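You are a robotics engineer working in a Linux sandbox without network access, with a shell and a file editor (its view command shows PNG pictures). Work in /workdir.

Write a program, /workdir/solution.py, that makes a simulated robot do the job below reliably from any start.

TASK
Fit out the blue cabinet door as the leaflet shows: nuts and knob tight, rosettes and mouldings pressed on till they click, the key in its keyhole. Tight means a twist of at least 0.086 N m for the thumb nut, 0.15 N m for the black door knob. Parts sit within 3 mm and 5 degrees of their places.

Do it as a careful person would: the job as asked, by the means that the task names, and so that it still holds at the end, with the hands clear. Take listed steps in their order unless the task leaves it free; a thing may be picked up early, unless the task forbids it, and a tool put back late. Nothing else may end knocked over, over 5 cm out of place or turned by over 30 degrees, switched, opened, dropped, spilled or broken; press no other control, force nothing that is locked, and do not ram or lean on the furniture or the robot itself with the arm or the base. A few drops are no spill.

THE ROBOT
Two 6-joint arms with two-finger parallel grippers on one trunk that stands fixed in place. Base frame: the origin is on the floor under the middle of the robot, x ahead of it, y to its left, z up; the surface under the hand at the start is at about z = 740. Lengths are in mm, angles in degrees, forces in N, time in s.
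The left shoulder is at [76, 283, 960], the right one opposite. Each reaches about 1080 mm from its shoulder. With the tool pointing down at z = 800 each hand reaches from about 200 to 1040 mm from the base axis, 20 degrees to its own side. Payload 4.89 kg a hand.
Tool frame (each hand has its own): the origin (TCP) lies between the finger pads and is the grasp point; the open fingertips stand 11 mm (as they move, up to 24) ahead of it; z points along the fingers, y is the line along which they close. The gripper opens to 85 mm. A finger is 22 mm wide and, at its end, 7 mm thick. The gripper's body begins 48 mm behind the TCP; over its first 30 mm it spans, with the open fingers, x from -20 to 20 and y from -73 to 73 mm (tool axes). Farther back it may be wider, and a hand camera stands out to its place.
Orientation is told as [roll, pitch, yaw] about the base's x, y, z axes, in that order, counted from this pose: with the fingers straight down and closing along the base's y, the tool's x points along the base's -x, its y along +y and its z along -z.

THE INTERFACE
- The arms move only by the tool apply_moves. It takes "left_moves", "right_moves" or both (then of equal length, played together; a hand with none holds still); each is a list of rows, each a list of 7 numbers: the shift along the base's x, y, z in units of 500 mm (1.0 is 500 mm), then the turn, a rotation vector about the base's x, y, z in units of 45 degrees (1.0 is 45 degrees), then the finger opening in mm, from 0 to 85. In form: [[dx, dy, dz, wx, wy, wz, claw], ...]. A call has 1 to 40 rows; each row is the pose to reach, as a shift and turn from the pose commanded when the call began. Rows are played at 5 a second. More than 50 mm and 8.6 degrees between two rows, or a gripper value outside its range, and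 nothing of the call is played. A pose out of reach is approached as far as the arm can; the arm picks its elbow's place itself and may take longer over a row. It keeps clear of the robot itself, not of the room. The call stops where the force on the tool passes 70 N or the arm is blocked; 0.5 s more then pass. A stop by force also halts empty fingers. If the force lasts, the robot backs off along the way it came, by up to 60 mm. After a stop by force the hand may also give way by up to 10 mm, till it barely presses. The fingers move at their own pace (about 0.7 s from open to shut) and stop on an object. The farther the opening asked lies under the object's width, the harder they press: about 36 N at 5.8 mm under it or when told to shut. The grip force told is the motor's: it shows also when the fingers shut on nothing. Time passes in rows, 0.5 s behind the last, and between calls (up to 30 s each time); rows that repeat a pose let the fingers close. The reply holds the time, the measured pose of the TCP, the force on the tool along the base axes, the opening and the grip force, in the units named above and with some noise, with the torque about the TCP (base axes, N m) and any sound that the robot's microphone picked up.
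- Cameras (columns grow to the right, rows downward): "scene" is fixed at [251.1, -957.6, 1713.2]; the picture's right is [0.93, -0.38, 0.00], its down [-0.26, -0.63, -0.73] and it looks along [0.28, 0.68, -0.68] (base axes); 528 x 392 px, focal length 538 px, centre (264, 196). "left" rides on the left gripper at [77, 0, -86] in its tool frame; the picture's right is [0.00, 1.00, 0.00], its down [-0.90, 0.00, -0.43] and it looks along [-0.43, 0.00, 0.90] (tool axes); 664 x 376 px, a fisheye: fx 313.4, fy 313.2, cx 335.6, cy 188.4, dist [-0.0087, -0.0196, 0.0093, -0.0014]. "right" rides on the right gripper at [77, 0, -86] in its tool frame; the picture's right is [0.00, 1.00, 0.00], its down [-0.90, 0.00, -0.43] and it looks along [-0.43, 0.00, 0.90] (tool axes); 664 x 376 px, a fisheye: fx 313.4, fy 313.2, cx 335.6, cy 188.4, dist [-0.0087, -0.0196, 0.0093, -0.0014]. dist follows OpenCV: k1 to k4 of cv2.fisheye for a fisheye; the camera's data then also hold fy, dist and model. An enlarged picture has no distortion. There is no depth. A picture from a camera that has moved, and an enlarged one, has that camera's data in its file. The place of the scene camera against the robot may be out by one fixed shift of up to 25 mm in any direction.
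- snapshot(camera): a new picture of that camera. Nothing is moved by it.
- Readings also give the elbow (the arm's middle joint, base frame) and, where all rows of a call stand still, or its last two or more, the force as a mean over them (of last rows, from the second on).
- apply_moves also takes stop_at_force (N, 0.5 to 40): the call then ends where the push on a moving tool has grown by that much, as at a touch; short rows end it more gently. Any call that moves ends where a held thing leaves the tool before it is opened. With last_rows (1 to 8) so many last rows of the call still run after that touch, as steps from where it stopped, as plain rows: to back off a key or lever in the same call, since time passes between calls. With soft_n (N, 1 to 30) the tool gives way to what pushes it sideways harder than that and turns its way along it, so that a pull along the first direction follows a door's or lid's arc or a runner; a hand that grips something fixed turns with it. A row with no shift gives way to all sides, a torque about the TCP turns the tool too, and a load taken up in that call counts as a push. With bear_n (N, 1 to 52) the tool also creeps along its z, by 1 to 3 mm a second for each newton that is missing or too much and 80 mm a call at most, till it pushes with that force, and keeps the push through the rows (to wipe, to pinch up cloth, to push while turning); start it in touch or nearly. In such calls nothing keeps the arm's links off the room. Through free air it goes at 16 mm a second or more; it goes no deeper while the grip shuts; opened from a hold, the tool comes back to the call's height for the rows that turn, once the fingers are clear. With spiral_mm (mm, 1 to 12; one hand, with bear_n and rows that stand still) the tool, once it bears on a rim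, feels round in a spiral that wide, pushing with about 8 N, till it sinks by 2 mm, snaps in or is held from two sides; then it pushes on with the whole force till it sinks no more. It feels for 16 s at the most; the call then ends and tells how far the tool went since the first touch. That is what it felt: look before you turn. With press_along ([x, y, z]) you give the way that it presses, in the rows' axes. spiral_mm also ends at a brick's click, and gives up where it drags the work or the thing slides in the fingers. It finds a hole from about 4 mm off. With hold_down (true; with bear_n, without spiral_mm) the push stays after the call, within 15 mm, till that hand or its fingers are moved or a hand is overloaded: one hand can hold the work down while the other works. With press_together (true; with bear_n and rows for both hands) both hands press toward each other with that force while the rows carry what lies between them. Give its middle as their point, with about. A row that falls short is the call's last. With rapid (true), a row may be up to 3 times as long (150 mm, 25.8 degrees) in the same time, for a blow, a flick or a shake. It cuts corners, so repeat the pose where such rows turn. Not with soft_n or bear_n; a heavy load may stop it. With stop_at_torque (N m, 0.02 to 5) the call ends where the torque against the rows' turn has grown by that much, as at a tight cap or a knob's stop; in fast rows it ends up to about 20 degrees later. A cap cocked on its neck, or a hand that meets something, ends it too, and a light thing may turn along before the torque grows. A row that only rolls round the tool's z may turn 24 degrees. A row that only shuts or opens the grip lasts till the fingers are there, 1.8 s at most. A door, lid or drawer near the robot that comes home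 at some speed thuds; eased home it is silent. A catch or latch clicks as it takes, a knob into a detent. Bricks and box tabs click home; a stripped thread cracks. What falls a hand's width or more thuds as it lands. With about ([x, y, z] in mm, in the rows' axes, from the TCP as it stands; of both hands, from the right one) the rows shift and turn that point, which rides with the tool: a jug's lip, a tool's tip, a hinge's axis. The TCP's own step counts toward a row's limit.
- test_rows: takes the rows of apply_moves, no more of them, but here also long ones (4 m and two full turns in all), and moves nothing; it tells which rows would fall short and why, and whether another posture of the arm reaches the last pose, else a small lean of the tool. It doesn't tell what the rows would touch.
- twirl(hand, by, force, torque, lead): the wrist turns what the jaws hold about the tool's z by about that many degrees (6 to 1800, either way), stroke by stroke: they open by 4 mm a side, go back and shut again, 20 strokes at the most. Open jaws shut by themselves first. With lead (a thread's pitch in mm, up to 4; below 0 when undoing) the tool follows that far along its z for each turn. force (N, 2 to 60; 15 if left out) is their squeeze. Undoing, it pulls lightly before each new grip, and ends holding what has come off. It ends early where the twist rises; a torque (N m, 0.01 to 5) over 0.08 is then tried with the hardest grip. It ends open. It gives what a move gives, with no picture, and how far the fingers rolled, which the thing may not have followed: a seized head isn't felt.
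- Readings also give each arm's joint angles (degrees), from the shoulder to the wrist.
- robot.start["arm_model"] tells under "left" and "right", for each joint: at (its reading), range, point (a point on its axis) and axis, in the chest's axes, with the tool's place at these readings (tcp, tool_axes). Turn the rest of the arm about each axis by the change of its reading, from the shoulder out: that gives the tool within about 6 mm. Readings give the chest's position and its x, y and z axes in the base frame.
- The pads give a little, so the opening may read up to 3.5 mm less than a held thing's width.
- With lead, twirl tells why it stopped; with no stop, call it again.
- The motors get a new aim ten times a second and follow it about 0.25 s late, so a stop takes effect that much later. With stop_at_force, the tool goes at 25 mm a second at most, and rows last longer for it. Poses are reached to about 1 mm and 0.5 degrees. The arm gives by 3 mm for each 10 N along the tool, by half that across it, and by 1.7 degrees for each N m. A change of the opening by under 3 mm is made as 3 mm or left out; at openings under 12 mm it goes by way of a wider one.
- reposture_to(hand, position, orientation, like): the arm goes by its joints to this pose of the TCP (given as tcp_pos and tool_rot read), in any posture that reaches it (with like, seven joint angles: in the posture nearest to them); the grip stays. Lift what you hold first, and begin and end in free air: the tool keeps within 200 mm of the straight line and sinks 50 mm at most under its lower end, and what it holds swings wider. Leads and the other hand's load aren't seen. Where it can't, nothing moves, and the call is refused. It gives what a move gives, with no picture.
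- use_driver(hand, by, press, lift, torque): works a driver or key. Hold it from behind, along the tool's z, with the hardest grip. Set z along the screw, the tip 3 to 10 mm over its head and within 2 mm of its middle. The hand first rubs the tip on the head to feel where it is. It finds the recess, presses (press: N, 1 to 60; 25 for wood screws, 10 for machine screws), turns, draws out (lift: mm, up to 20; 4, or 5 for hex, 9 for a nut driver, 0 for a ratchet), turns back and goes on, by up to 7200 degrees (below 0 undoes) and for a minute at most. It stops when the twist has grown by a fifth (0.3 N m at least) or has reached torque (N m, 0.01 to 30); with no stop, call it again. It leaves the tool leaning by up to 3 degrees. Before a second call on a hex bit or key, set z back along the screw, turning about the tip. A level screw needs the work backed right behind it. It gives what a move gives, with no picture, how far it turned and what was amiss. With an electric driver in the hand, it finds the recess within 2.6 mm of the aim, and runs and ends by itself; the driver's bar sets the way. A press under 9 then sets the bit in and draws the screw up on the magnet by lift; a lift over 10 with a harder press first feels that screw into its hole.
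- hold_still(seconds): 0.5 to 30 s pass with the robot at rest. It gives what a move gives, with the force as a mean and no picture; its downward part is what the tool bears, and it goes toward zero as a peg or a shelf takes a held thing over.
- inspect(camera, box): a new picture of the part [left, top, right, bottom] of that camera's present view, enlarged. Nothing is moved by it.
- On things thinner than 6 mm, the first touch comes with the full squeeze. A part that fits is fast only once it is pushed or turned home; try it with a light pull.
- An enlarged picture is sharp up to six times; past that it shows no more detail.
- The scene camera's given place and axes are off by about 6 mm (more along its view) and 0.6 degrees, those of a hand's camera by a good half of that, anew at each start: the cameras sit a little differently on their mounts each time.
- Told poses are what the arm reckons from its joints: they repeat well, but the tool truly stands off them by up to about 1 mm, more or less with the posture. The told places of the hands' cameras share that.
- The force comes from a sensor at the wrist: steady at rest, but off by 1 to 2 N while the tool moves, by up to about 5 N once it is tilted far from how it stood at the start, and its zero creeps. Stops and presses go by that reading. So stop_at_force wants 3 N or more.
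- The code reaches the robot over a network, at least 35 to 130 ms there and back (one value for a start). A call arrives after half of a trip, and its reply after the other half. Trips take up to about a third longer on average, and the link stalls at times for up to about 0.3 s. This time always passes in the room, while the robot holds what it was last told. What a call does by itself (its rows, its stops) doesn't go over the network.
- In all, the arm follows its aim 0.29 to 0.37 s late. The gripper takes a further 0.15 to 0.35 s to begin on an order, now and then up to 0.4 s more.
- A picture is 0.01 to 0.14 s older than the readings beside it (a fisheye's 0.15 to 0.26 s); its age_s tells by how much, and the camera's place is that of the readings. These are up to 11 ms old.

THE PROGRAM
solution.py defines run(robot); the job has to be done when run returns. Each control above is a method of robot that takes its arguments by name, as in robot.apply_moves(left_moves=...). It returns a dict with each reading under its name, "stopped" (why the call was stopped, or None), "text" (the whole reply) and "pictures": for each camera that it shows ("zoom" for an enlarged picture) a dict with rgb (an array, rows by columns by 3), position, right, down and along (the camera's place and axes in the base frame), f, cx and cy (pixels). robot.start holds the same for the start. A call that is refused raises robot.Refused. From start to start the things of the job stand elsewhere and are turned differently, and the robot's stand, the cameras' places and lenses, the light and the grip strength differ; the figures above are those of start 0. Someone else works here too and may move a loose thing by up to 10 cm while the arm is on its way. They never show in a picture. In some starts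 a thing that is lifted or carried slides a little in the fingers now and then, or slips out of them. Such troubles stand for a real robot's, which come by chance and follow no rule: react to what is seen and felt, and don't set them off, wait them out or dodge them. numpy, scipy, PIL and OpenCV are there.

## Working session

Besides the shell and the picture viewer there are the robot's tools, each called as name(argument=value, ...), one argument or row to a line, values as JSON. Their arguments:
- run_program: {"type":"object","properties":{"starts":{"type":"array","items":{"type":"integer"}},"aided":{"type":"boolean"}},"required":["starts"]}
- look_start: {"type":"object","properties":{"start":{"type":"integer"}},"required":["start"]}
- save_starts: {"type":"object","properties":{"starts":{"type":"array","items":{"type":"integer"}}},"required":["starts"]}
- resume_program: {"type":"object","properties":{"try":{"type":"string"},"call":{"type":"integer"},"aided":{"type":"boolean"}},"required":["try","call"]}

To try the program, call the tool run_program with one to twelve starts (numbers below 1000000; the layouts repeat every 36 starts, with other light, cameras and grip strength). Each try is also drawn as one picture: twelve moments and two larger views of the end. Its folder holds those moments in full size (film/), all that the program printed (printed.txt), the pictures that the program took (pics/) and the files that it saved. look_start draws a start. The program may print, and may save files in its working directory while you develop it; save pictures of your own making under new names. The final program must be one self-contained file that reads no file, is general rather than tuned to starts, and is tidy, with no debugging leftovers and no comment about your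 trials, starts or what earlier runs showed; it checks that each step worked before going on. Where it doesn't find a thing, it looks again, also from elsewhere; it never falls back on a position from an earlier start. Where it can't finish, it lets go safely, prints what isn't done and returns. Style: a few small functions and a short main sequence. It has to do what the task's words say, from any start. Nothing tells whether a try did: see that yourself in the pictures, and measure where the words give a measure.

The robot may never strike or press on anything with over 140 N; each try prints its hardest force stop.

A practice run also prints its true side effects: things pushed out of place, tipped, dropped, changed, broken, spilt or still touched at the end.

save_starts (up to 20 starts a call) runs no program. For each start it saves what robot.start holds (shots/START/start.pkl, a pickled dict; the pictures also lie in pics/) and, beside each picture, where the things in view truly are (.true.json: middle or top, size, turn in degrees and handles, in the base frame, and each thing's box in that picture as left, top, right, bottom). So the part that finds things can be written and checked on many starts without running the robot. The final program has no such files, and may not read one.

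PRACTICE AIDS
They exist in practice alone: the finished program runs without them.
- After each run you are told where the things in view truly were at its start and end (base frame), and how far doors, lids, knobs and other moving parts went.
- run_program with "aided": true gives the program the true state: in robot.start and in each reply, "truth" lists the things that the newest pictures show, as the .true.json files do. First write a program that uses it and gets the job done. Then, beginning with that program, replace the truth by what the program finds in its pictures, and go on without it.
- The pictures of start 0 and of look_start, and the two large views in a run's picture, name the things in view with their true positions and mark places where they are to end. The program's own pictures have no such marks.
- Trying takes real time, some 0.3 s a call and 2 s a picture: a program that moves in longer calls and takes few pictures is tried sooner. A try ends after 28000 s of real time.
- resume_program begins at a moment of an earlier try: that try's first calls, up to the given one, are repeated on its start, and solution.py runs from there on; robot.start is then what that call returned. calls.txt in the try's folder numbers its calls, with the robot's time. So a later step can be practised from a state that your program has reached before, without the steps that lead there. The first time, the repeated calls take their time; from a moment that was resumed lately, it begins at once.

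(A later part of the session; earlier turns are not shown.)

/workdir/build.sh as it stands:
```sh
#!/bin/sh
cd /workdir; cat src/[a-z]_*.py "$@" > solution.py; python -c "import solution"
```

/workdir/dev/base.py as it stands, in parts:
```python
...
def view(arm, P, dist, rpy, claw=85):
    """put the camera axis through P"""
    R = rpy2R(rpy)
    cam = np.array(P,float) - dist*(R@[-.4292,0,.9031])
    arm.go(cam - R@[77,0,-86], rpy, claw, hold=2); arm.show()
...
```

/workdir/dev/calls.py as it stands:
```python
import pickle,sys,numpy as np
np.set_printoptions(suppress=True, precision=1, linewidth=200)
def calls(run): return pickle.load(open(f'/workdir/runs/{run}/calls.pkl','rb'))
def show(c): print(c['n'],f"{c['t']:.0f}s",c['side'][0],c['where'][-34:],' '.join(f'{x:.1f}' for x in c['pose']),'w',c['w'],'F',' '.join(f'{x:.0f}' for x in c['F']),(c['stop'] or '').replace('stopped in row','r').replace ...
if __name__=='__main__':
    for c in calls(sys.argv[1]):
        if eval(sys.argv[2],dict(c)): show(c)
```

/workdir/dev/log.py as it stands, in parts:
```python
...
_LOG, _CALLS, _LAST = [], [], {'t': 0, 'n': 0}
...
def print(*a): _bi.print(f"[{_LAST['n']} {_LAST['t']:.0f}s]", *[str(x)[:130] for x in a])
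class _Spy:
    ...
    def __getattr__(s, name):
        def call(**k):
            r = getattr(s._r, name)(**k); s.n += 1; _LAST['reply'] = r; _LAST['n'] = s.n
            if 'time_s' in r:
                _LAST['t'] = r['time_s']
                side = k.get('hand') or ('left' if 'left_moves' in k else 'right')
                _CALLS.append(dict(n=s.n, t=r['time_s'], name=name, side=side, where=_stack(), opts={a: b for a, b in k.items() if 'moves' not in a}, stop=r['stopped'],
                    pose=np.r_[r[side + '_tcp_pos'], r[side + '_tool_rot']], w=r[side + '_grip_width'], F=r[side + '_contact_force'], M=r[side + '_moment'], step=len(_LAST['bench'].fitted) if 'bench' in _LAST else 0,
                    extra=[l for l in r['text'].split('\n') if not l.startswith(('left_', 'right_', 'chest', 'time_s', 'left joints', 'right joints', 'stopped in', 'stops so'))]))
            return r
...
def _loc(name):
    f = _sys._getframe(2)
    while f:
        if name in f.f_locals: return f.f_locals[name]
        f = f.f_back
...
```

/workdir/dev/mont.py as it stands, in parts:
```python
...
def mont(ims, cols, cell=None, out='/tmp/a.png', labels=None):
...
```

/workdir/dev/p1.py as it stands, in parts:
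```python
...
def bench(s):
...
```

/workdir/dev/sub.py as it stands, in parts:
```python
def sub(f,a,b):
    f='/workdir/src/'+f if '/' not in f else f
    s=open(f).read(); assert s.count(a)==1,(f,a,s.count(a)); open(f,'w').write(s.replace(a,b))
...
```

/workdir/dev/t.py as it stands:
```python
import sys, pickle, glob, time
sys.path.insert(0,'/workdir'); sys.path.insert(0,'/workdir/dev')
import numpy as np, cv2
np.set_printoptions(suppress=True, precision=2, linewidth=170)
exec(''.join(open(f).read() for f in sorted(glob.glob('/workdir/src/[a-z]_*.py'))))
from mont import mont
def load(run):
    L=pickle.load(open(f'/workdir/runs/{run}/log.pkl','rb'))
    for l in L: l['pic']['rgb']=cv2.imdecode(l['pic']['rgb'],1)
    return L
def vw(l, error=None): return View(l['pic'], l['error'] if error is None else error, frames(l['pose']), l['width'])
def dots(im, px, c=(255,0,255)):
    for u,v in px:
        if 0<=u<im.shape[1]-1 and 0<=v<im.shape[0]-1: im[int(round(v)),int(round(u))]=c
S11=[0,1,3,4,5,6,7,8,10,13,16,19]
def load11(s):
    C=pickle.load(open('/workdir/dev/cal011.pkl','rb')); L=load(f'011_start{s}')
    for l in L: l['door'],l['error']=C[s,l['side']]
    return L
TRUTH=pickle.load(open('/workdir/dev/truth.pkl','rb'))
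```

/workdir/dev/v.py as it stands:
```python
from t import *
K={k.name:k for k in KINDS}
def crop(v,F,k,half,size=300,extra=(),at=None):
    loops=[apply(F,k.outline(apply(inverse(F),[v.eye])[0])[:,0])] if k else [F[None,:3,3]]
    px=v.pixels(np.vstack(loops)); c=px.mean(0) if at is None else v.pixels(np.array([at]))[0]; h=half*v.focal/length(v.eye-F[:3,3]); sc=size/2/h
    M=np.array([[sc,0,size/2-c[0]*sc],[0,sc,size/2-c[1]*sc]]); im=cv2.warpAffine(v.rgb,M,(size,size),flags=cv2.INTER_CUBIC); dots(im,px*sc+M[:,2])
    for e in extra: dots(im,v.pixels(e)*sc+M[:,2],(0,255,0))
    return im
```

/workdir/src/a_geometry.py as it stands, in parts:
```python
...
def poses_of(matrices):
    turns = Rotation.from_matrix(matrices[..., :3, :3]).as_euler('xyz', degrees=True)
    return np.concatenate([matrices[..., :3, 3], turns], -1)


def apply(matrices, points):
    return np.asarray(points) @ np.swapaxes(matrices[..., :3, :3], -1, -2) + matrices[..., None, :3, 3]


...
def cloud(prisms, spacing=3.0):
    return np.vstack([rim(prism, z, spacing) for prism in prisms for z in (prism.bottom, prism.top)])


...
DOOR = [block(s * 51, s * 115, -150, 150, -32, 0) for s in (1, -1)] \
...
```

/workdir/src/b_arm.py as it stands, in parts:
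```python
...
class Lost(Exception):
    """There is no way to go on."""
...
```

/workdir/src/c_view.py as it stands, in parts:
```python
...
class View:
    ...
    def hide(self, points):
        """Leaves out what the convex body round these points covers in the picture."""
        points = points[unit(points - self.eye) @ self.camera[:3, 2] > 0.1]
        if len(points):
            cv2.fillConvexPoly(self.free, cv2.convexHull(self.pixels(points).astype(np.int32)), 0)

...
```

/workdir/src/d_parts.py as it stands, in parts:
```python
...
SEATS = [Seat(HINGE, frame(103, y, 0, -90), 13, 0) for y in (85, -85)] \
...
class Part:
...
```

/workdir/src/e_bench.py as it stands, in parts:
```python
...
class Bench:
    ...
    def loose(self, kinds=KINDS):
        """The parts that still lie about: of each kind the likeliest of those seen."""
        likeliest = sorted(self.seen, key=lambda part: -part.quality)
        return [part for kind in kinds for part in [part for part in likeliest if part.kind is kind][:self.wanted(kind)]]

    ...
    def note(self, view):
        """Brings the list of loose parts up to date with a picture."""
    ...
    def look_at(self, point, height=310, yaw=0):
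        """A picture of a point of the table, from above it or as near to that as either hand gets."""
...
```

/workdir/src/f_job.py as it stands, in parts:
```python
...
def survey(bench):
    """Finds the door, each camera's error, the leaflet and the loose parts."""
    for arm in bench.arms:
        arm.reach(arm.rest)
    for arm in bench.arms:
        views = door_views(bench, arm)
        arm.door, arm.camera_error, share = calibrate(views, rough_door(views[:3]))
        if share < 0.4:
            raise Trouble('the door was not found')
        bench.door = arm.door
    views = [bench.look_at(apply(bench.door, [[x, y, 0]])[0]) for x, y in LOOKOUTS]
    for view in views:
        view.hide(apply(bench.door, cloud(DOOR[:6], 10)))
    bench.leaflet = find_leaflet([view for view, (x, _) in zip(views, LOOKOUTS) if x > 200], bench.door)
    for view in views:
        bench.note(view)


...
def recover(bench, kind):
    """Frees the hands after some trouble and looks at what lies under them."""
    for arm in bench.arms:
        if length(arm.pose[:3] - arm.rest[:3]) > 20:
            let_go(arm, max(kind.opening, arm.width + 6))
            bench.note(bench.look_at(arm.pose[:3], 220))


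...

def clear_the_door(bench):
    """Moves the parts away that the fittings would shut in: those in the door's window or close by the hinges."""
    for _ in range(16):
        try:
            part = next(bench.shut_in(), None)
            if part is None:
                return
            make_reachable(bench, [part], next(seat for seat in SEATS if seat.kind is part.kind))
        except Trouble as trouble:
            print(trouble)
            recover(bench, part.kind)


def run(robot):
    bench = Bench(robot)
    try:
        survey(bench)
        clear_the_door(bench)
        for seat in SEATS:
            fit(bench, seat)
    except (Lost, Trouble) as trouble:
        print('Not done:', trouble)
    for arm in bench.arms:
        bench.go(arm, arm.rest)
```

```bash
cd /workdir && cat runs/015_start0/printed.txt | head -20; python dev/calls.py 015_start0 "n>60 and (stop or extra or 'lower' in where or 'press' in where or where.endswith('install/stay')) " | cut -c1-230 | head -150
```

```text
[356 518s] the right arm was stopped in row 3 (right hand): the held thing left the tool; the commanded pose is now the measured one
[369 538s] the fingers missed the long moulding
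CRASH           ~~~~~~~~~^^^^^^^^^^^^^^^^^^^^^^^^^^^^^^^^^^^^
  File "solution.py", line 236, in play
    stop = self.call('apply_moves', **{self.side + '_moves': rows.tolist()}, **options)
  File "solution.py", line 226, in call
    self.reply = getattr(self.robot, control)(**arguments)
                 ~~~~~~~~~~~~~~~~~~~~~~~~~~~~^^^^^^^^^^^^^
  File "solution.py", line 1156, in call
    r = getattr(s._r, name)(**k); s.n += 1; _LAST['reply'] = r; _LAST['n'] = s.n
    return self._answer()
           ~~~~~~~~~~~~^^
Refused: 90.9 is not a number from 0 to 85

[376 550s] fitted 12
90 126s l fit/fit/install/lower 740.3 45.5 824.9 0.1 0.0 90.3 w 11.5 F -0 0 -1  
91 127s l fit/fit/install/lower 740.2 45.6 816.3 0.1 0.0 90.4 w 11.5 F 0 -0 -0  
92 131s l fit/fit/install/lower 740.5 45.3 800.3 0.1 -0.1 90.4 w 11.5 F -1 -0 1 r 16 (left hand): TOUCH 
110 156s l fit/fit/install/lower 740.9 -125.6 824.7 -0.1 -0.2 -89.7 w 12.1 F 0 -1 -1  
111 157s l fit/fit/install/lower 741.2 -125.7 815.7 -0.1 -0.2 -89.7 w 12.1 F 0 -0 -1  
112 161s l fit/fit/install/lower 740.4 -125.1 800.3 -0.2 -0.2 -89.7 w 12.1 F 0 0 1 r 16 (left hand): TOUCH 
130 184s l fit/fit/install/lower 715.8 68.1 830.4 0.0 -0.1 -0.2 w 17.7 F 1 -0 -1  
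131 185s l fit/fit/install/lower 715.9 67.1 821.4 0.0 0.0 -0.2 w 17.7 F -0 -0 -0  
132 188s l fit/fit/install/lower 716.4 67.0 813.5 -0.1 -0.1 -0.2 w 17.7 F 1 0 1 r 9 (left hand): TOUCH 
150 208s l fit/fit/install/lower 716.8 23.3 830.9 0.4 0.2 0.2 w 17.7 F 0 0 -0  
151 209s l fit/fit/install/lower 717.0 23.3 822.8 0.4 0.2 0.2 w 17.7 F 0 -0 0  
152 211s l fit/fit/install/lower 716.9 23.0 814.1 -0.3 -0.1 0.2 w 17.7 F 1 0 -1 r 9 (left hand): TOUCH 
170 234s l fit/fit/install/lower 716.1 -102.6 830.4 -0.1 -0.4 0.2 w 17.7 F -0 -1 -1  
171 235s l fit/fit/install/lower 716.3 -102.6 821.1 0.0 0.1 0.2 w 17.7 F 0 -0 -0  
172 237s l fit/fit/install/lower 716.9 -102.8 813.6 0.1 0.1 0.2 w 17.7 F -0 -0 0 r 9 (left hand): TOUCH 
173 241s l fit/fit/install/stay 716.5 -102.7 813.5 -0.3 -0.9 -0.3 w 17.7 F 1 0 -0 r 5 (left hand): it sank and bears again, or is held from two sides ['the left tool went since the first touch: [-0.4, 0.1, 0.0]']
191 264s l fit/fit/install/lower 715.9 -146.1 830.8 0.1 0.0 0.2 w 18.0 F 0 -1 -1  
192 265s l fit/fit/install/lower 716.1 -145.9 822.2 0.1 0.0 0.2 w 18.0 F 0 -1 1  
193 267s l fit/fit/install/lower 716.0 -147.1 814.3 0.0 0.0 0.1 w 18.0 F 1 -1 1 r 9 (left hand): TOUCH 
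194 271s l fit/fit/install/stay 715.7 -147.0 814.2 -0.4 -0.6 0.1 w 18.0 F 1 -1 0 r 5 (left hand): it sank and bears again, or is held from two sides ['the left tool went since the first touch: [-0.2, 0.1, -0.1]']
216 302s l fit/fit/install/lower 524.6 -39.5 828.4 0.0 -15.1 0.1 w 33.5 F -0 -0 -0  
217 304s l fit/fit/install/lower 523.7 -39.1 818.8 0.0 -15.1 0.1 w 33.5 F 0 -1 -0  
218 308s l fit/fit/install/lower 524.4 -39.6 798.1 0.0 -15.1 0.1 w 33.5 F -1 -0 0 r 20 (left hand): TOUCH 
236 329s l fit/fit/install/lower 522.7 -39.7 841.4 0.1 0.2 0.1 w 31.6 F -0 0 -0  
237 331s l fit/fit/install/lower 522.6 -38.5 833.0 0.1 0.2 0.1 w 31.6 F -0 -0 -0  
238 333s l fit/fit/install/lower 523.0 -39.8 827.3 0.0 0.2 0.1 w 31.6 F 1 -3 -4 r 6 (left hand): TOUCH 
257 358s r fit/fit/install/lower 620.3 -40.5 821.5 0.0 -0.1 -75.0 w 31.6 F -1 -0 -1  
258 360s r fit/fit/install/lower 620.5 -40.6 812.5 0.0 -0.1 -75.0 w 31.6 F 0 0 -2  
259 363s r fit/fit/install/lower 621.0 -40.8 796.2 0.1 -0.1 -75.0 w 31.6 F -1 -1 -0 r 16 (right hand): TOUCH 
278 387s l fit/fit/install/lower 682.9 62.4 818.9 0.0 0.0 0.2 w 25.7 F -0 -0 -0  
279 389s l fit/fit/install/lower 683.0 62.2 810.6 -0.1 -0.1 0.2 w 25.7 F 0 -1 0  
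280 391s l fit/fit/install/lower 683.1 62.2 800.3 -0.1 0.0 0.2 w 25.7 F -1 -0 1 r 11 (left hand): TOUCH 
281 399s l fit/fit/install/press_home/stay 683.1 61.9 795.8 0.5 -1.5 0.3 w 25.7 F -1 0 3 r 5 (left hand): it sank and bears again, or is held from two sides ['the left tool went since the first touch: [0.0, -0.3, -4.3]', 'heard: s
299 422s l fit/fit/install/lower 683.7 -140.9 819.1 0.1 0.0 -0.2 w 26.0 F -0 -1 1  
300 423s l fit/fit/install/lower 683.1 -140.9 809.4 0.1 0.1 -0.2 w 26.0 F 0 -0 0  
301 425s l fit/fit/install/lower 682.8 -141.4 803.5 -0.1 -0.1 -0.1 w 26.0 F 0 -0 1 r 9 (left hand): TOUCH 
302 433s l fit/fit/install/press_home/stay 684.1 -141.9 795.6 0.0 0.7 0.4 w 26.0 F -1 0 2 r 5 (left hand): it sank and bears again, or is held from two sides ['the left tool went since the first touch: [1.1, -0.5, -4.1]', 'heard: 
320 459s l fit/make_reachable/set_aside/lower 439.9 -39.5 781.0 -0.4 -27.9 0.2 w 25.7 F 0 -1 0  
321 461s l fit/make_reachable/set_aside/lower 439.8 -39.3 772.9 -0.3 -27.8 0.2 w 25.7 F 0 -0 0  
322 463s l fit/make_reachable/set_aside/lower 439.9 -39.8 767.5 0.2 -28.0 0.0 w 25.7 F -1 0 1 r 7 (left hand): TOUCH 
339 487s r fit/fit/install/lower 556.4 62.8 818.7 0.0 0.1 -44.8 w 25.1 F 1 -0 -0  
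340 488s r fit/fit/install/lower 556.5 62.8 809.2 0.0 0.1 -44.8 w 25.1 F 0 -1 -1  
341 491s r fit/fit/install/lower 555.8 62.4 799.8 0.2 -0.4 -44.8 w 25.1 F -0 -1 1 r 11 (right hand): TOUCH 
342 498s r fit/fit/install/press_home/stay 555.9 61.8 797.7 0.6 1.0 -45.1 w 25.7 F 0 0 -1 r 5 (right hand): it sank and bears again, or is held from two sides ['the right tool went since the first touch: [0.3, -0.6, -2.0]', 'heard
356 518s r /make_reachable/set_aside/bring/go 662.7 -53.8 853.8 -0.2 0.1 64.0 w 0.0 F 1 -1 -1 r 3 (right hand): the held thing left the tool 
```

```bash
cd /workdir/dev && cat > q.py <<'E'
from v import *
L=load('015_start0')
for i,l in enumerate(L):
    print(i,l['n'],l['tag'],l['side'],l['step'],l['plan'] and l['plan'][0], [(n[:5],np.round(p[:2,3]).tolist(),round(q,2)) for n,p,q in l['seen'] if n=='rosette'])
E
python q.py | cut -c1-250 | tail -50
```

```text
16 55 survey/look_at right 0 None []
17 58 survey/look_at right 0 None []
18 62 survey/look_at left 0 None []
19 65 survey/look_at left 0 None []
20 68 survey/look_at left 0 None []
21 71 survey/look_at left 0 None []
22 74 survey/look_at left 0 None []
23 77 survey/look_at left 0 None []
24 80 fit/fit/aim left 0 hinge [('roset', [580.0, 167.0], np.float64(0.96)), ('roset', [829.0, 204.0], np.float64(0.93)), ('roset', [650.0, 481.0], np.float64(0.92))]
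25 89 fit/fit/install/line_up left 0 hinge [('roset', [580.0, 167.0], np.float64(0.96)), ('roset', [829.0, 204.0], np.float64(0.93)), ('roset', [650.0, 481.0], np.float64(0.92)), ('roset', [595.0, 5.0], np.float64(0.77))]
26 97 fit/fit/install left 1 hinge [('roset', [580.0, 167.0], np.float64(0.96)), ('roset', [829.0, 204.0], np.float64(0.93)), ('roset', [650.0, 481.0], np.float64(0.92)), ('roset', [595.0, 5.0], np.float64(0.77))]
27 100 fit/fit/aim left 1 hinge [('roset', [580.0, 167.0], np.float64(0.96)), ('roset', [829.0, 204.0], np.float64(0.93)), ('roset', [650.0, 481.0], np.float64(0.92)), ('roset', [595.0, 5.0], np.float64(0.77))]
28 109 fit/fit/install/line_up left 1 hinge [('roset', [580.0, 167.0], np.float64(0.96)), ('roset', [829.0, 204.0], np.float64(0.93)), ('roset', [650.0, 481.0], np.float64(0.92)), ('roset', [595.0, 5.0], np.float64(0.77))]
29 117 fit/fit/install left 2 hinge [('roset', [580.0, 167.0], np.float64(0.96)), ('roset', [829.0, 204.0], np.float64(0.93)), ('roset', [650.0, 481.0], np.float64(0.92)), ('roset', [595.0, 5.0], np.float64(0.77))]
30 120 fit/fit/aim left 2 thumb nut [('roset', [580.0, 167.0], np.float64(0.96)), ('roset', [829.0, 204.0], np.float64(0.93)), ('roset', [650.0, 481.0], np.float64(0.92)), ('roset', [595.0, 5.0], np.float64(0.77))]
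31 129 fit/fit/install/line_up left 2 thumb nut [('roset', [580.0, 167.0], np.float64(0.96)), ('roset', [829.0, 204.0], np.float64(0.93)), ('roset', [650.0, 481.0], np.float64(0.92)), ('roset', [595.0, 5.0], np.float64(0.77))]
32 137 fit/fit/install left 3 thumb nut [('roset', [580.0, 167.0], np.float64(0.96)), ('roset', [829.0, 204.0], np.float64(0.93)), ('roset', [650.0, 481.0], np.float64(0.92)), ('roset', [595.0, 5.0], np.float64(0.77))]
33 140 fit/fit/aim left 3 thumb nut [('roset', [580.0, 167.0], np.float64(0.96)), ('roset', [829.0, 204.0], np.float64(0.93)), ('roset', [650.0, 481.0], np.float64(0.92)), ('roset', [595.0, 5.0], np.float64(0.77))]
34 149 fit/fit/install/line_up left 3 thumb nut [('roset', [580.0, 167.0], np.float64(0.96)), ('roset', [829.0, 204.0], np.float64(0.93)), ('roset', [650.0, 481.0], np.float64(0.92)), ('roset', [595.0, 5.0], np.float64(0.77))]
35 157 fit/fit/install left 4 thumb nut [('roset', [580.0, 167.0], np.float64(0.96)), ('roset', [829.0, 204.0], np.float64(0.93)), ('roset', [650.0, 481.0], np.float64(0.92)), ('roset', [595.0, 5.0], np.float64(0.77))]
36 160 fit/fit/aim left 4 thumb nut [('roset', [580.0, 167.0], np.float64(0.96)), ('roset', [829.0, 204.0], np.float64(0.93)), ('roset', [650.0, 481.0], np.float64(0.92)), ('roset', [595.0, 5.0], np.float64(0.77))]
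37 169 fit/fit/install/line_up left 4 thumb nut [('roset', [580.0, 167.0], np.float64(0.96)), ('roset', [829.0, 204.0], np.float64(0.93)), ('roset', [650.0, 481.0], np.float64(0.92)), ('roset', [595.0, 5.0], np.float64(0.77))]
38 178 fit/fit/install left 5 thumb nut [('roset', [580.0, 167.0], np.float64(0.96)), ('roset', [829.0, 204.0], np.float64(0.93)), ('roset', [650.0, 481.0], np.float64(0.92)), ('roset', [595.0, 5.0], np.float64(0.77))]
39 181 fit/fit/aim left 5 thumb nut [('roset', [580.0, 167.0], np.float64(0.96)), ('roset', [829.0, 204.0], np.float64(0.93)), ('roset', [650.0, 481.0], np.float64(0.92)), ('roset', [595.0, 5.0], np.float64(0.77))]
40 190 fit/fit/install/line_up left 5 thumb nut [('roset', [580.0, 167.0], np.float64(0.96)), ('roset', [829.0, 204.0], np.float64(0.93)), ('roset', [650.0, 481.0], np.float64(0.92)), ('roset', [595.0, 5.0], np.float64(0.77))]
41 199 fit/fit/install left 6 thumb nut [('roset', [580.0, 167.0], np.float64(0.96)), ('roset', [829.0, 204.0], np.float64(0.93)), ('roset', [650.0, 481.0], np.float64(0.92)), ('roset', [595.0, 5.0], np.float64(0.77))]
42 204 fit/fit/aim left 6 backplate [('roset', [580.0, 167.0], np.float64(0.96)), ('roset', [829.0, 204.0], np.float64(0.93)), ('roset', [650.0, 481.0], np.float64(0.92)), ('roset', [595.0, 5.0], np.float64(0.77))]
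43 215 fit/fit/install/line_up left 6 backplate [('roset', [580.0, 167.0], np.float64(0.96)), ('roset', [829.0, 204.0], np.float64(0.93)), ('roset', [650.0, 481.0], np.float64(0.92)), ('roset', [595.0, 5.0], np.float64(0.77))]
44 223 fit/fit/install left 7 backplate [('roset', [580.0, 167.0], np.float64(0.96)), ('roset', [829.0, 204.0], np.float64(0.93)), ('roset', [650.0, 481.0], np.float64(0.92)), ('roset', [595.0, 5.0], np.float64(0.77))]
45 226 fit/fit/aim left 7 knob [('roset', [580.0, 167.0], np.float64(0.96)), ('roset', [829.0, 204.0], np.float64(0.93)), ('roset', [650.0, 481.0], np.float64(0.92)), ('roset', [595.0, 5.0], np.float64(0.77))]
46 235 fit/fit/install/line_up left 7 knob [('roset', [580.0, 167.0], np.float64(0.96)), ('roset', [829.0, 204.0], np.float64(0.93)), ('roset', [650.0, 481.0], np.float64(0.92)), ('roset', [595.0, 5.0], np.float64(0.77))]
47 243 fit/fit/install left 8 knob [('roset', [580.0, 167.0], np.float64(0.96)), ('roset', [829.0, 204.0], np.float64(0.93)), ('roset', [650.0, 481.0], np.float64(0.92)), ('roset', [595.0, 5.0], np.float64(0.77))]
48 247 fit/fit/aim right 8 panel [('roset', [580.0, 167.0], np.float64(0.96)), ('roset', [829.0, 204.0], np.float64(0.93)), ('roset', [650.0, 481.0], np.float64(0.92)), ('roset', [595.0, 5.0], np.float64(0.77))]
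49 256 fit/fit/install/line_up right 8 panel [('roset', [580.0, 167.0], np.float64(0.96)), ('roset', [829.0, 204.0], np.float64(0.93)), ('roset', [650.0, 481.0], np.float64(0.92)), ('roset', [595.0, 5.0], np.float64(0.77))]
50 264 fit/fit/install right 9 panel [('roset', [580.0, 167.0], np.float64(0.96)), ('roset', [829.0, 204.0], np.float64(0.93)), ('roset', [650.0, 481.0], np.float64(0.92)), ('roset', [595.0, 5.0], np.float64(0.77))]
51 268 fit/fit/aim left 9 rosette [('roset', [580.0, 167.0], np.float64(0.96)), ('roset', [829.0, 204.0], np.float64(0.93)), ('roset', [650.0, 481.0], np.float64(0.92)), ('roset', [595.0, 5.0], np.float64(0.77))]
52 277 fit/fit/install/line_up left 9 rosette [('roset', [829.0, 204.0], np.float64(0.93)), ('roset', [650.0, 481.0], np.float64(0.92)), ('roset', [595.0, 5.0], np.float64(0.77))]
53 286 fit/fit/install left 10 rosette [('roset', [829.0, 204.0], np.float64(0.93)), ('roset', [650.0, 481.0], np.float64(0.92)), ('roset', [595.0, 5.0], np.float64(0.77))]
54 289 fit/fit/aim left 10 rosette [('roset', [829.0, 204.0], np.float64(0.93)), ('roset', [650.0, 481.0], np.float64(0.92)), ('roset', [595.0, 5.0], np.float64(0.77))]
55 298 fit/fit/install/line_up left 10 rosette [('roset', [650.0, 481.0], np.float64(0.92)), ('roset', [595.0, 5.0], np.float64(0.77))]
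56 307 fit/fit/install left 11 rosette [('roset', [650.0, 481.0], np.float64(0.92)), ('roset', [595.0, 5.0], np.float64(0.77))]
57 310 fit/fit/make_reachable/aim left 11 rosette [('roset', [650.0, 481.0], np.float64(0.92)), ('roset', [595.0, 5.0], np.float64(0.77))]
58 319 fit/fit/make_reachable/set_aside left 11 rosette [('roset', [595.0, 5.0], np.float64(0.77))]
59 329 fit/fit/aim right 11 rosette [('roset', [595.0, 5.0], np.float64(0.77)), ('roset', [444.0, -40.0], np.float64(0.92))]
60 338 fit/fit/install/line_up right 11 rosette [('roset', [595.0, 5.0], np.float64(0.77))]
61 347 fit/fit/install right 12 rosette [('roset', [595.0, 5.0], np.float64(0.77))]
62 350 fit/fit/make_reachable/aim right 12 long moulding [('roset', [595.0, 5.0], np.float64(0.77))]
63 362 fit/fit/recover/look_at right 12 None [('roset', [595.0, 5.0], np.float64(0.77))]
64 365 fit/fit/make_reachable/aim right 12 long moulding [('roset', [595.0, 5.0], np.float64(0.77))]
65 376 fit/fit/recover/look_at left 12 None [('roset', [595.0, 5.0], np.float64(0.77))]
```

```bash
cd /workdir && python dev/calls.py 015_start0 "n>346" | cut -c1-200; cd dev; cat > q.py <<'E'
from v import *
L=load('015_start0')
l=L[62]; print(l['plan'][0], poses_of(l['plan'][1]), poses_of(l['plan'][2]), poses_of(l['plan'][3]), poses_of(l['leaflet']))
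mont([L[i]['pic']['rgb'] for i in (62,63,64,65)],2)
E
cat mont.py; python q.py
```

```text
348 508s r fit/fit/make_reachable/aim/go 776.1 -64.1 854.4 -0.1 0.2 72.8 w 24.5 F 0 -0 0  
349 509s r it/make_reachable/aim/picture/stay 776.0 -64.0 854.6 -0.1 0.3 72.7 w 24.5 F -1 -1 -1  
351 510s r hable/set_aside/bring/take/descend 775.9 -63.7 816.5 -0.1 -0.2 72.7 w 24.5 F -0 -0 -1  
352 512s r hable/set_aside/bring/take/descend 776.2 -63.9 781.6 -0.1 -0.2 72.7 w 24.5 F -0 -1 -0  
353 514s r hable/set_aside/bring/take/descend 776.5 -63.5 766.1 -0.1 -0.2 72.7 w 24.5 F 0 -0 0  
354 516s r eachable/set_aside/bring/take/stay 776.5 -63.4 766.0 -0.1 0.3 72.7 w 18.0 F -0 -0 0  
355 517s r ake_reachable/set_aside/bring/take 777.6 -63.3 855.1 -0.5 0.1 73.1 w 18.3 F 2 -1 -2  
356 518s r /make_reachable/set_aside/bring/go 662.7 -53.8 853.8 -0.2 0.1 64.0 w 0.0 F 1 -1 -1 r 3 (right hand): the held thing left the tool 
357 520s r fit/fit/recover/let_go/stay 662.5 -53.5 854.0 -0.1 0.1 64.0 w 31.9 F 0 -0 -1  
358 521s r fit/fit/recover/let_go 662.9 -53.4 873.7 -0.1 0.1 64.0 w 31.9 F 0 -0 -1  
359 522s r fit/fit/recover/let_go 662.3 -53.7 884.1 -0.1 0.1 64.0 w 31.9 F -0 -0 -0  
360 525s r fit/fit/recover/look_at/go 642.1 -53.6 959.9 0.0 0.0 0.1 w 84.9 F 0 -0 -1  
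361 526s r t/fit/recover/look_at/picture/stay 642.1 -53.6 959.9 0.0 0.0 0.1 w 84.9 F -0 0 -1  
363 530s r fit/fit/make_reachable/aim/go 796.6 5.3 854.0 0.1 -0.1 -81.8 w 24.5 F 0 -1 -0  
364 531s r it/make_reachable/aim/picture/stay 796.5 5.3 854.1 0.2 -0.1 -81.6 w 24.5 F -0 -1 -0  
366 532s r hable/set_aside/bring/take/descend 799.4 4.4 817.0 -0.2 0.2 -81.6 w 24.5 F -0 -0 -1  
367 534s r hable/set_aside/bring/take/descend 799.1 4.3 781.7 -0.2 0.2 -81.6 w 24.5 F 1 -0 -1  
368 536s r hable/set_aside/bring/take/descend 799.1 4.2 765.9 0.2 -0.1 -81.6 w 24.5 F -1 -1 -1  
369 538s r eachable/set_aside/bring/take/stay 798.9 4.1 765.9 0.2 -0.1 -81.9 w 12.7 F -2 -1 -1  
370 540s r fit/fit/recover/let_go/stay 798.9 4.1 765.9 0.2 -0.1 -81.9 w 31.6 F -1 -0 -0  
371 541s r fit/fit/recover/let_go 799.0 3.8 785.4 0.2 -0.1 -81.9 w 31.6 F -0 -0 -1  
372 542s r fit/fit/recover/let_go 798.4 3.9 857.7 0.2 -0.1 -81.9 w 31.6 F -0 -0 -1  
373 546s r fit/fit/recover/look_at/go 329.9 -399.4 1059.8 0.1 -0.3 0.3 w 31.6 F -0 -0 -0  
374 549s l fit/fit/recover/look_at/go 777.8 3.0 960.0 0.2 0.4 0.2 w 84.9 F 0 -0 0  
375 550s l t/fit/recover/look_at/picture/stay 777.8 3.5 959.9 0.1 0.2 0.2 w 84.9 F 0 -1 -0  
import sys, pickle, numpy as np, cv2
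def mont(ims, cols, cell=None, out='/tmp/a.png', labels=None):
    if cell is None: cell=(max(i.shape[1] for i in ims), max(i.shape[0] for i in ims))
    rows=(len(ims)+cols-1)//cols
    M=np.zeros((rows*cell[1],cols*cell[0],3),np.uint8)
    for k,i in enumerate(ims):
        if i.ndim==2: i=np.dstack([i]*3)
        s=min(cell[0]/i.shape[1],cell[1]/i.shape[0])
        i=cv2.resize(np.ascontiguousarray(i).astype(np.uint8),(int(i.shape[1]*s),int(i.shape[0]*s)),interpolation=cv2.INTER_AREA if s<1 else cv2.INTER_CUBIC)
        if labels is not None: cv2.putText(i,str(labels[k]),(3,14),0,0.5,(255,255,0),1)
        M[(k//cols)*cell[1]:(k//cols)*cell[1]+i.shape[0],(k%cols)*cell[0]:(k%cols)*cell[0]+i.shape[1]]=i
    cv2.imwrite(out,M[...,::-1])
if __name__=='__main__':
    L=pickle.load(open(sys.argv[1]+'/log.pkl','rb'))
    idx=eval(sys.argv[2]); cols=int(sys.argv[3]); cell=eval(sys.argv[4]); out=sys.argv[5] if len(sys.argv)>5 else '/tmp/a.png'
    mont([L[i]['rgb'] for i in idx],cols,cell,out,[f"{i} {L[i].get('tag','')}" for i in idx])
long moulding [771.95 -76.54 740.     0.     0.    72.58] [13.    0.   26.04  0.    0.    0.  ] [393.96 -39.49 740.     0.     0.    44.97] [822.96 -40.18 740.     0.     0.     0.47]
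```

View /tmp/a.png

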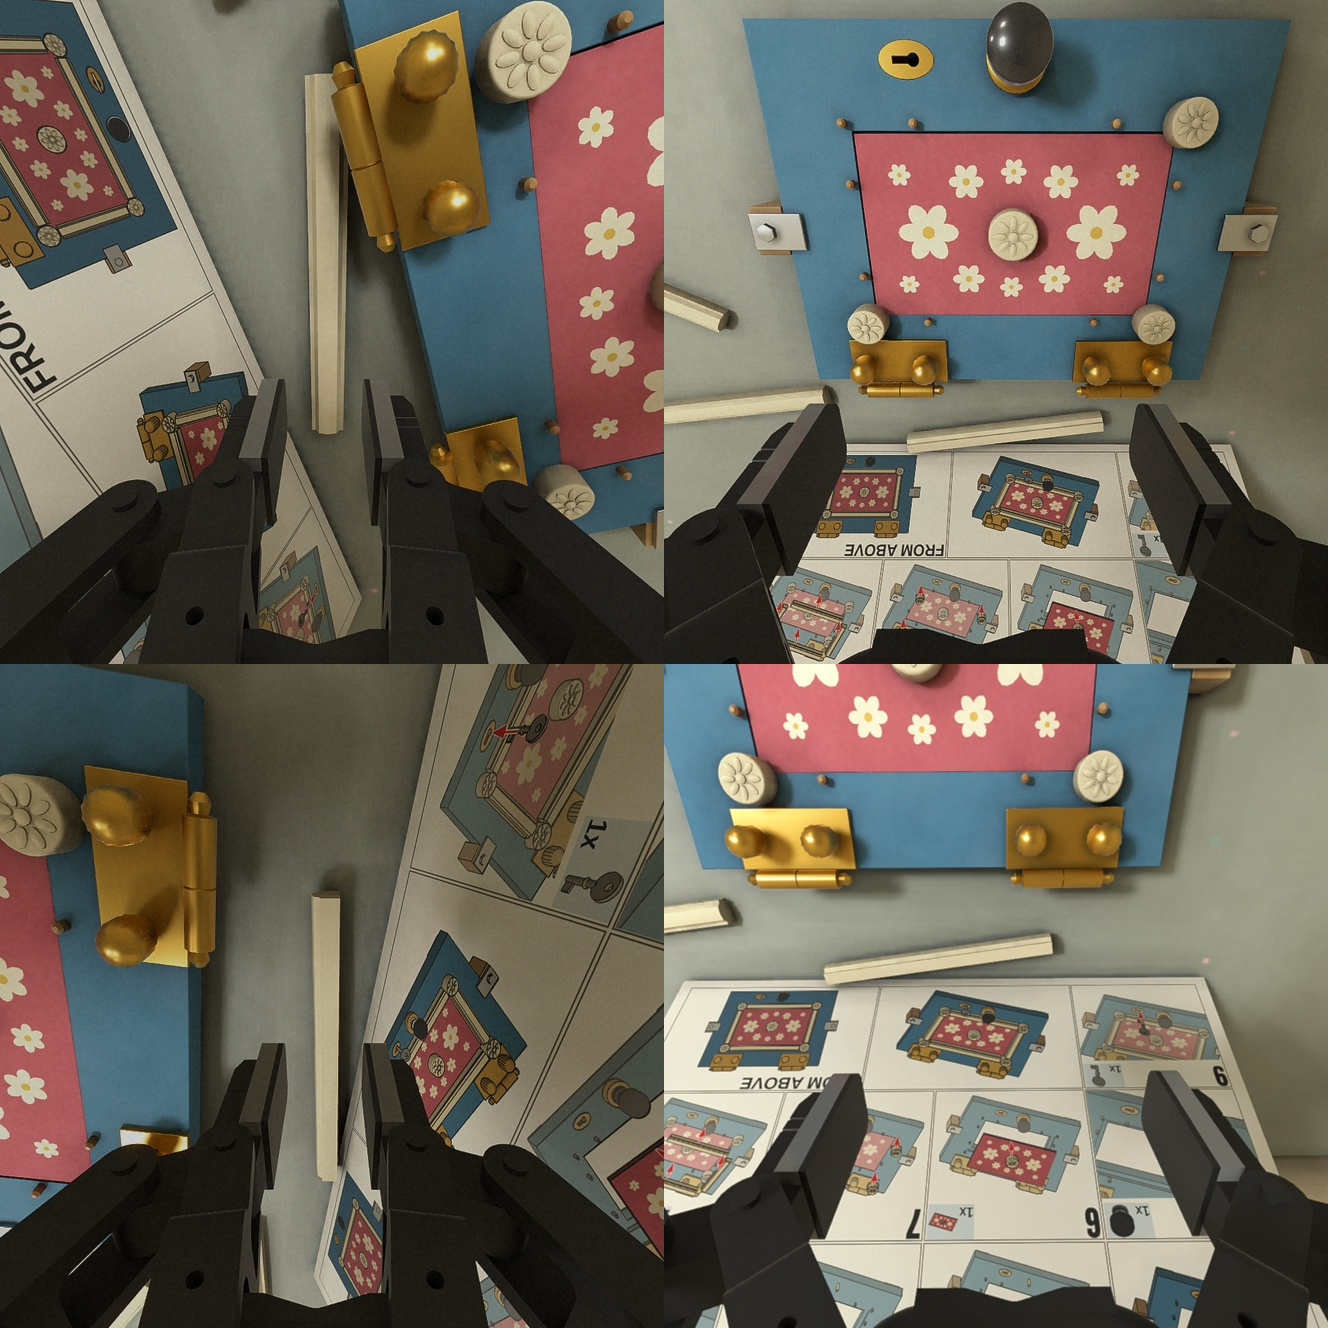

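```bash
cd /workdir && cat dev/sub.py; ls runs/015_start0 runs/015_start0/pics | head -30; ls runs/015_start0/pics | wc -l; sed -n 350,362p runs/015_start0/calls.txt | cut -c1-300; cd dev; python - <<'E'
from v import *
L=load('015_start0')
for i in (62,63,64): print(L[i]['truth'] and [t for t in L[i]['truth'] if 'mould' in str(t)])
E
```

```text
def sub(f,a,b):
    f='/workdir/src/'+f if '/' not in f else f
    s=open(f).read(); assert s.count(a)==1,(f,a,s.count(a)); open(f,'w').write(s.replace(a,b))
def between(f,a,b,new):
    f='/workdir/src/'+f if '/' not in f else f
    s=open(f).read(); i=s.index(a); j=s.index(b,i) if b else len(s); open(f,'w').write(s[:i]+new+s[j:])
runs/015_start0:
calls.pkl
calls.txt
film
film.png
log.pkl
pics
printed.txt
solution.py

runs/015_start0/pics:
000_left.json
000_left.png
000_right.json
000_right.png
000_scene.json
000_scene.png
006_zoom.json
006_zoom.png
009_zoom.json
009_zoom.png
013_zoom.json
013_zoom.png
017_zoom.json
017_zoom.png
021_zoom.json
021_zoom.png
024_zoom.json
024_zoom.png
030_zoom.json
138
350 508.8 s inspect
351 510.1 s apply_moves
352 512.1 s apply_moves
353 514.0 s apply_moves
354 515.7 s apply_moves
355 517.1 s apply_moves
356 518.3 s apply_moves
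357 520.0 s apply_moves
358 521.2 s apply_moves
359 522.1 s apply_moves
360 524.6 s apply_moves
361 525.5 s apply_moves
362 525.5 s inspect
[{'name': 'long moulding', 'centre': [780.0, -287.0, 746.0], 'size': [176.0, 18.0, 13.0], 'yaw': -83.0, 'tilt': 0, 'foot_top_z': [740.0, 753.0]}, {'name': 'long moulding', 'centre': [772.0, -76.0, 746.0], 'size': [176.0, 18.0, 13.0], 'yaw': -108.0, 'tilt': 0, 'foot_top_z': [740.0, 753.0]}]
[{'name': 'long moulding', 'centre': [780.0, -287.0, 746.0], 'size': [176.0, 18.0, 13.0], 'yaw': -83.0, 'tilt': 0, 'foot_top_z': [740.0, 753.0]}, {'name': 'long moulding', 'centre': [803.0, -43.0, 749.0], 'size': [176.0, 18.0, 13.0], 'yaw': -82.0, 'tilt': 90, 'foot_top_z': [740.0, 758.0]}]
[{'name': 'long moulding', 'centre': [780.0, -287.0, 746.0], 'size': [176.0, 18.0, 13.0], 'yaw': -83.0, 'tilt': 0, 'foot_top_z': [740.0, 753.0]}, {'name': 'long moulding', 'centre': [803.0, -43.0, 749.0], 'size': [176.0, 18.0, 13.0], 'yaw': -82.0, 'tilt': 90, 'foot_top_z': [740.0, 758.0]}]
```

```bash
cd /workdir && cat > /tmp/e.py <<'E'
import sys; sys.path.insert(0,'dev')
from sub import *
sub('f_job.py','''    for view in views:
        view.hide(apply(bench.door, cloud(DOOR[:6], 10)))
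    bench.leaflet''','''    for view in views:
        for prism in DOOR[:6]:
            view.hide(apply(bench.door, cloud([prism], 10)))
    bench.leaflet''')
sub('f_job.py',"max(kind.opening, arm.width + 6))","min(max(kind.opening, arm.width + 6), 85))")
sub('f_job.py','''        clear_the_door(bench)
        for seat in SEATS:
''','''        for seat in SEATS:
            clear_the_door(bench)
''')
sub('dev/log.py',"step=len(_LAST['bench'].fitted) if 'bench' in _LAST else 0,","step=len(_LAST['bench'].fitted) if 'bench' in _LAST else 0, truth=r.get('truth'), pics=list(r.get('pictures',{})), plan=(lambda p: p and (p.part.kind.name, p.part.place, p.grip, p.goal))(_loc('plan')),")
E
python /tmp/e.py; cat > dev/fast.py <<'E'


def screw_down(arm, kind):
    pass
_search = search
def search(bench, kind, near):
    for height, yaw in ((300, 0), (220, 60)):
        bench.note(bench.look_at(near, height, yaw))
        if bench.loose([kind]): return
    raise Lost(f'no {kind.name}')
_fit = fit
_recover, _count = recover, [0]
def recover(bench, kind):
    _recover(bench, kind); _count[0] += 1
    if _count[0] >= 3: raise Lost('3 troubles')
def fit(bench, seat):
    _count[0] = 0
    try:
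        _fit(bench, seat)
    except (Lost, Trouble) as lost:
        print('LOST', lost); bench.fitted.append(Part(seat.kind, bench.door @ seat.place))
_clear = clear_the_door
def clear_the_door(bench):
    _count[0] = 0
    try:
        _clear(bench)
    except (Lost, Trouble) as lost:
        print('LOST clear', lost)
E
./build.sh dev/fast.py dev/log.py
```

```text
(no output)
```

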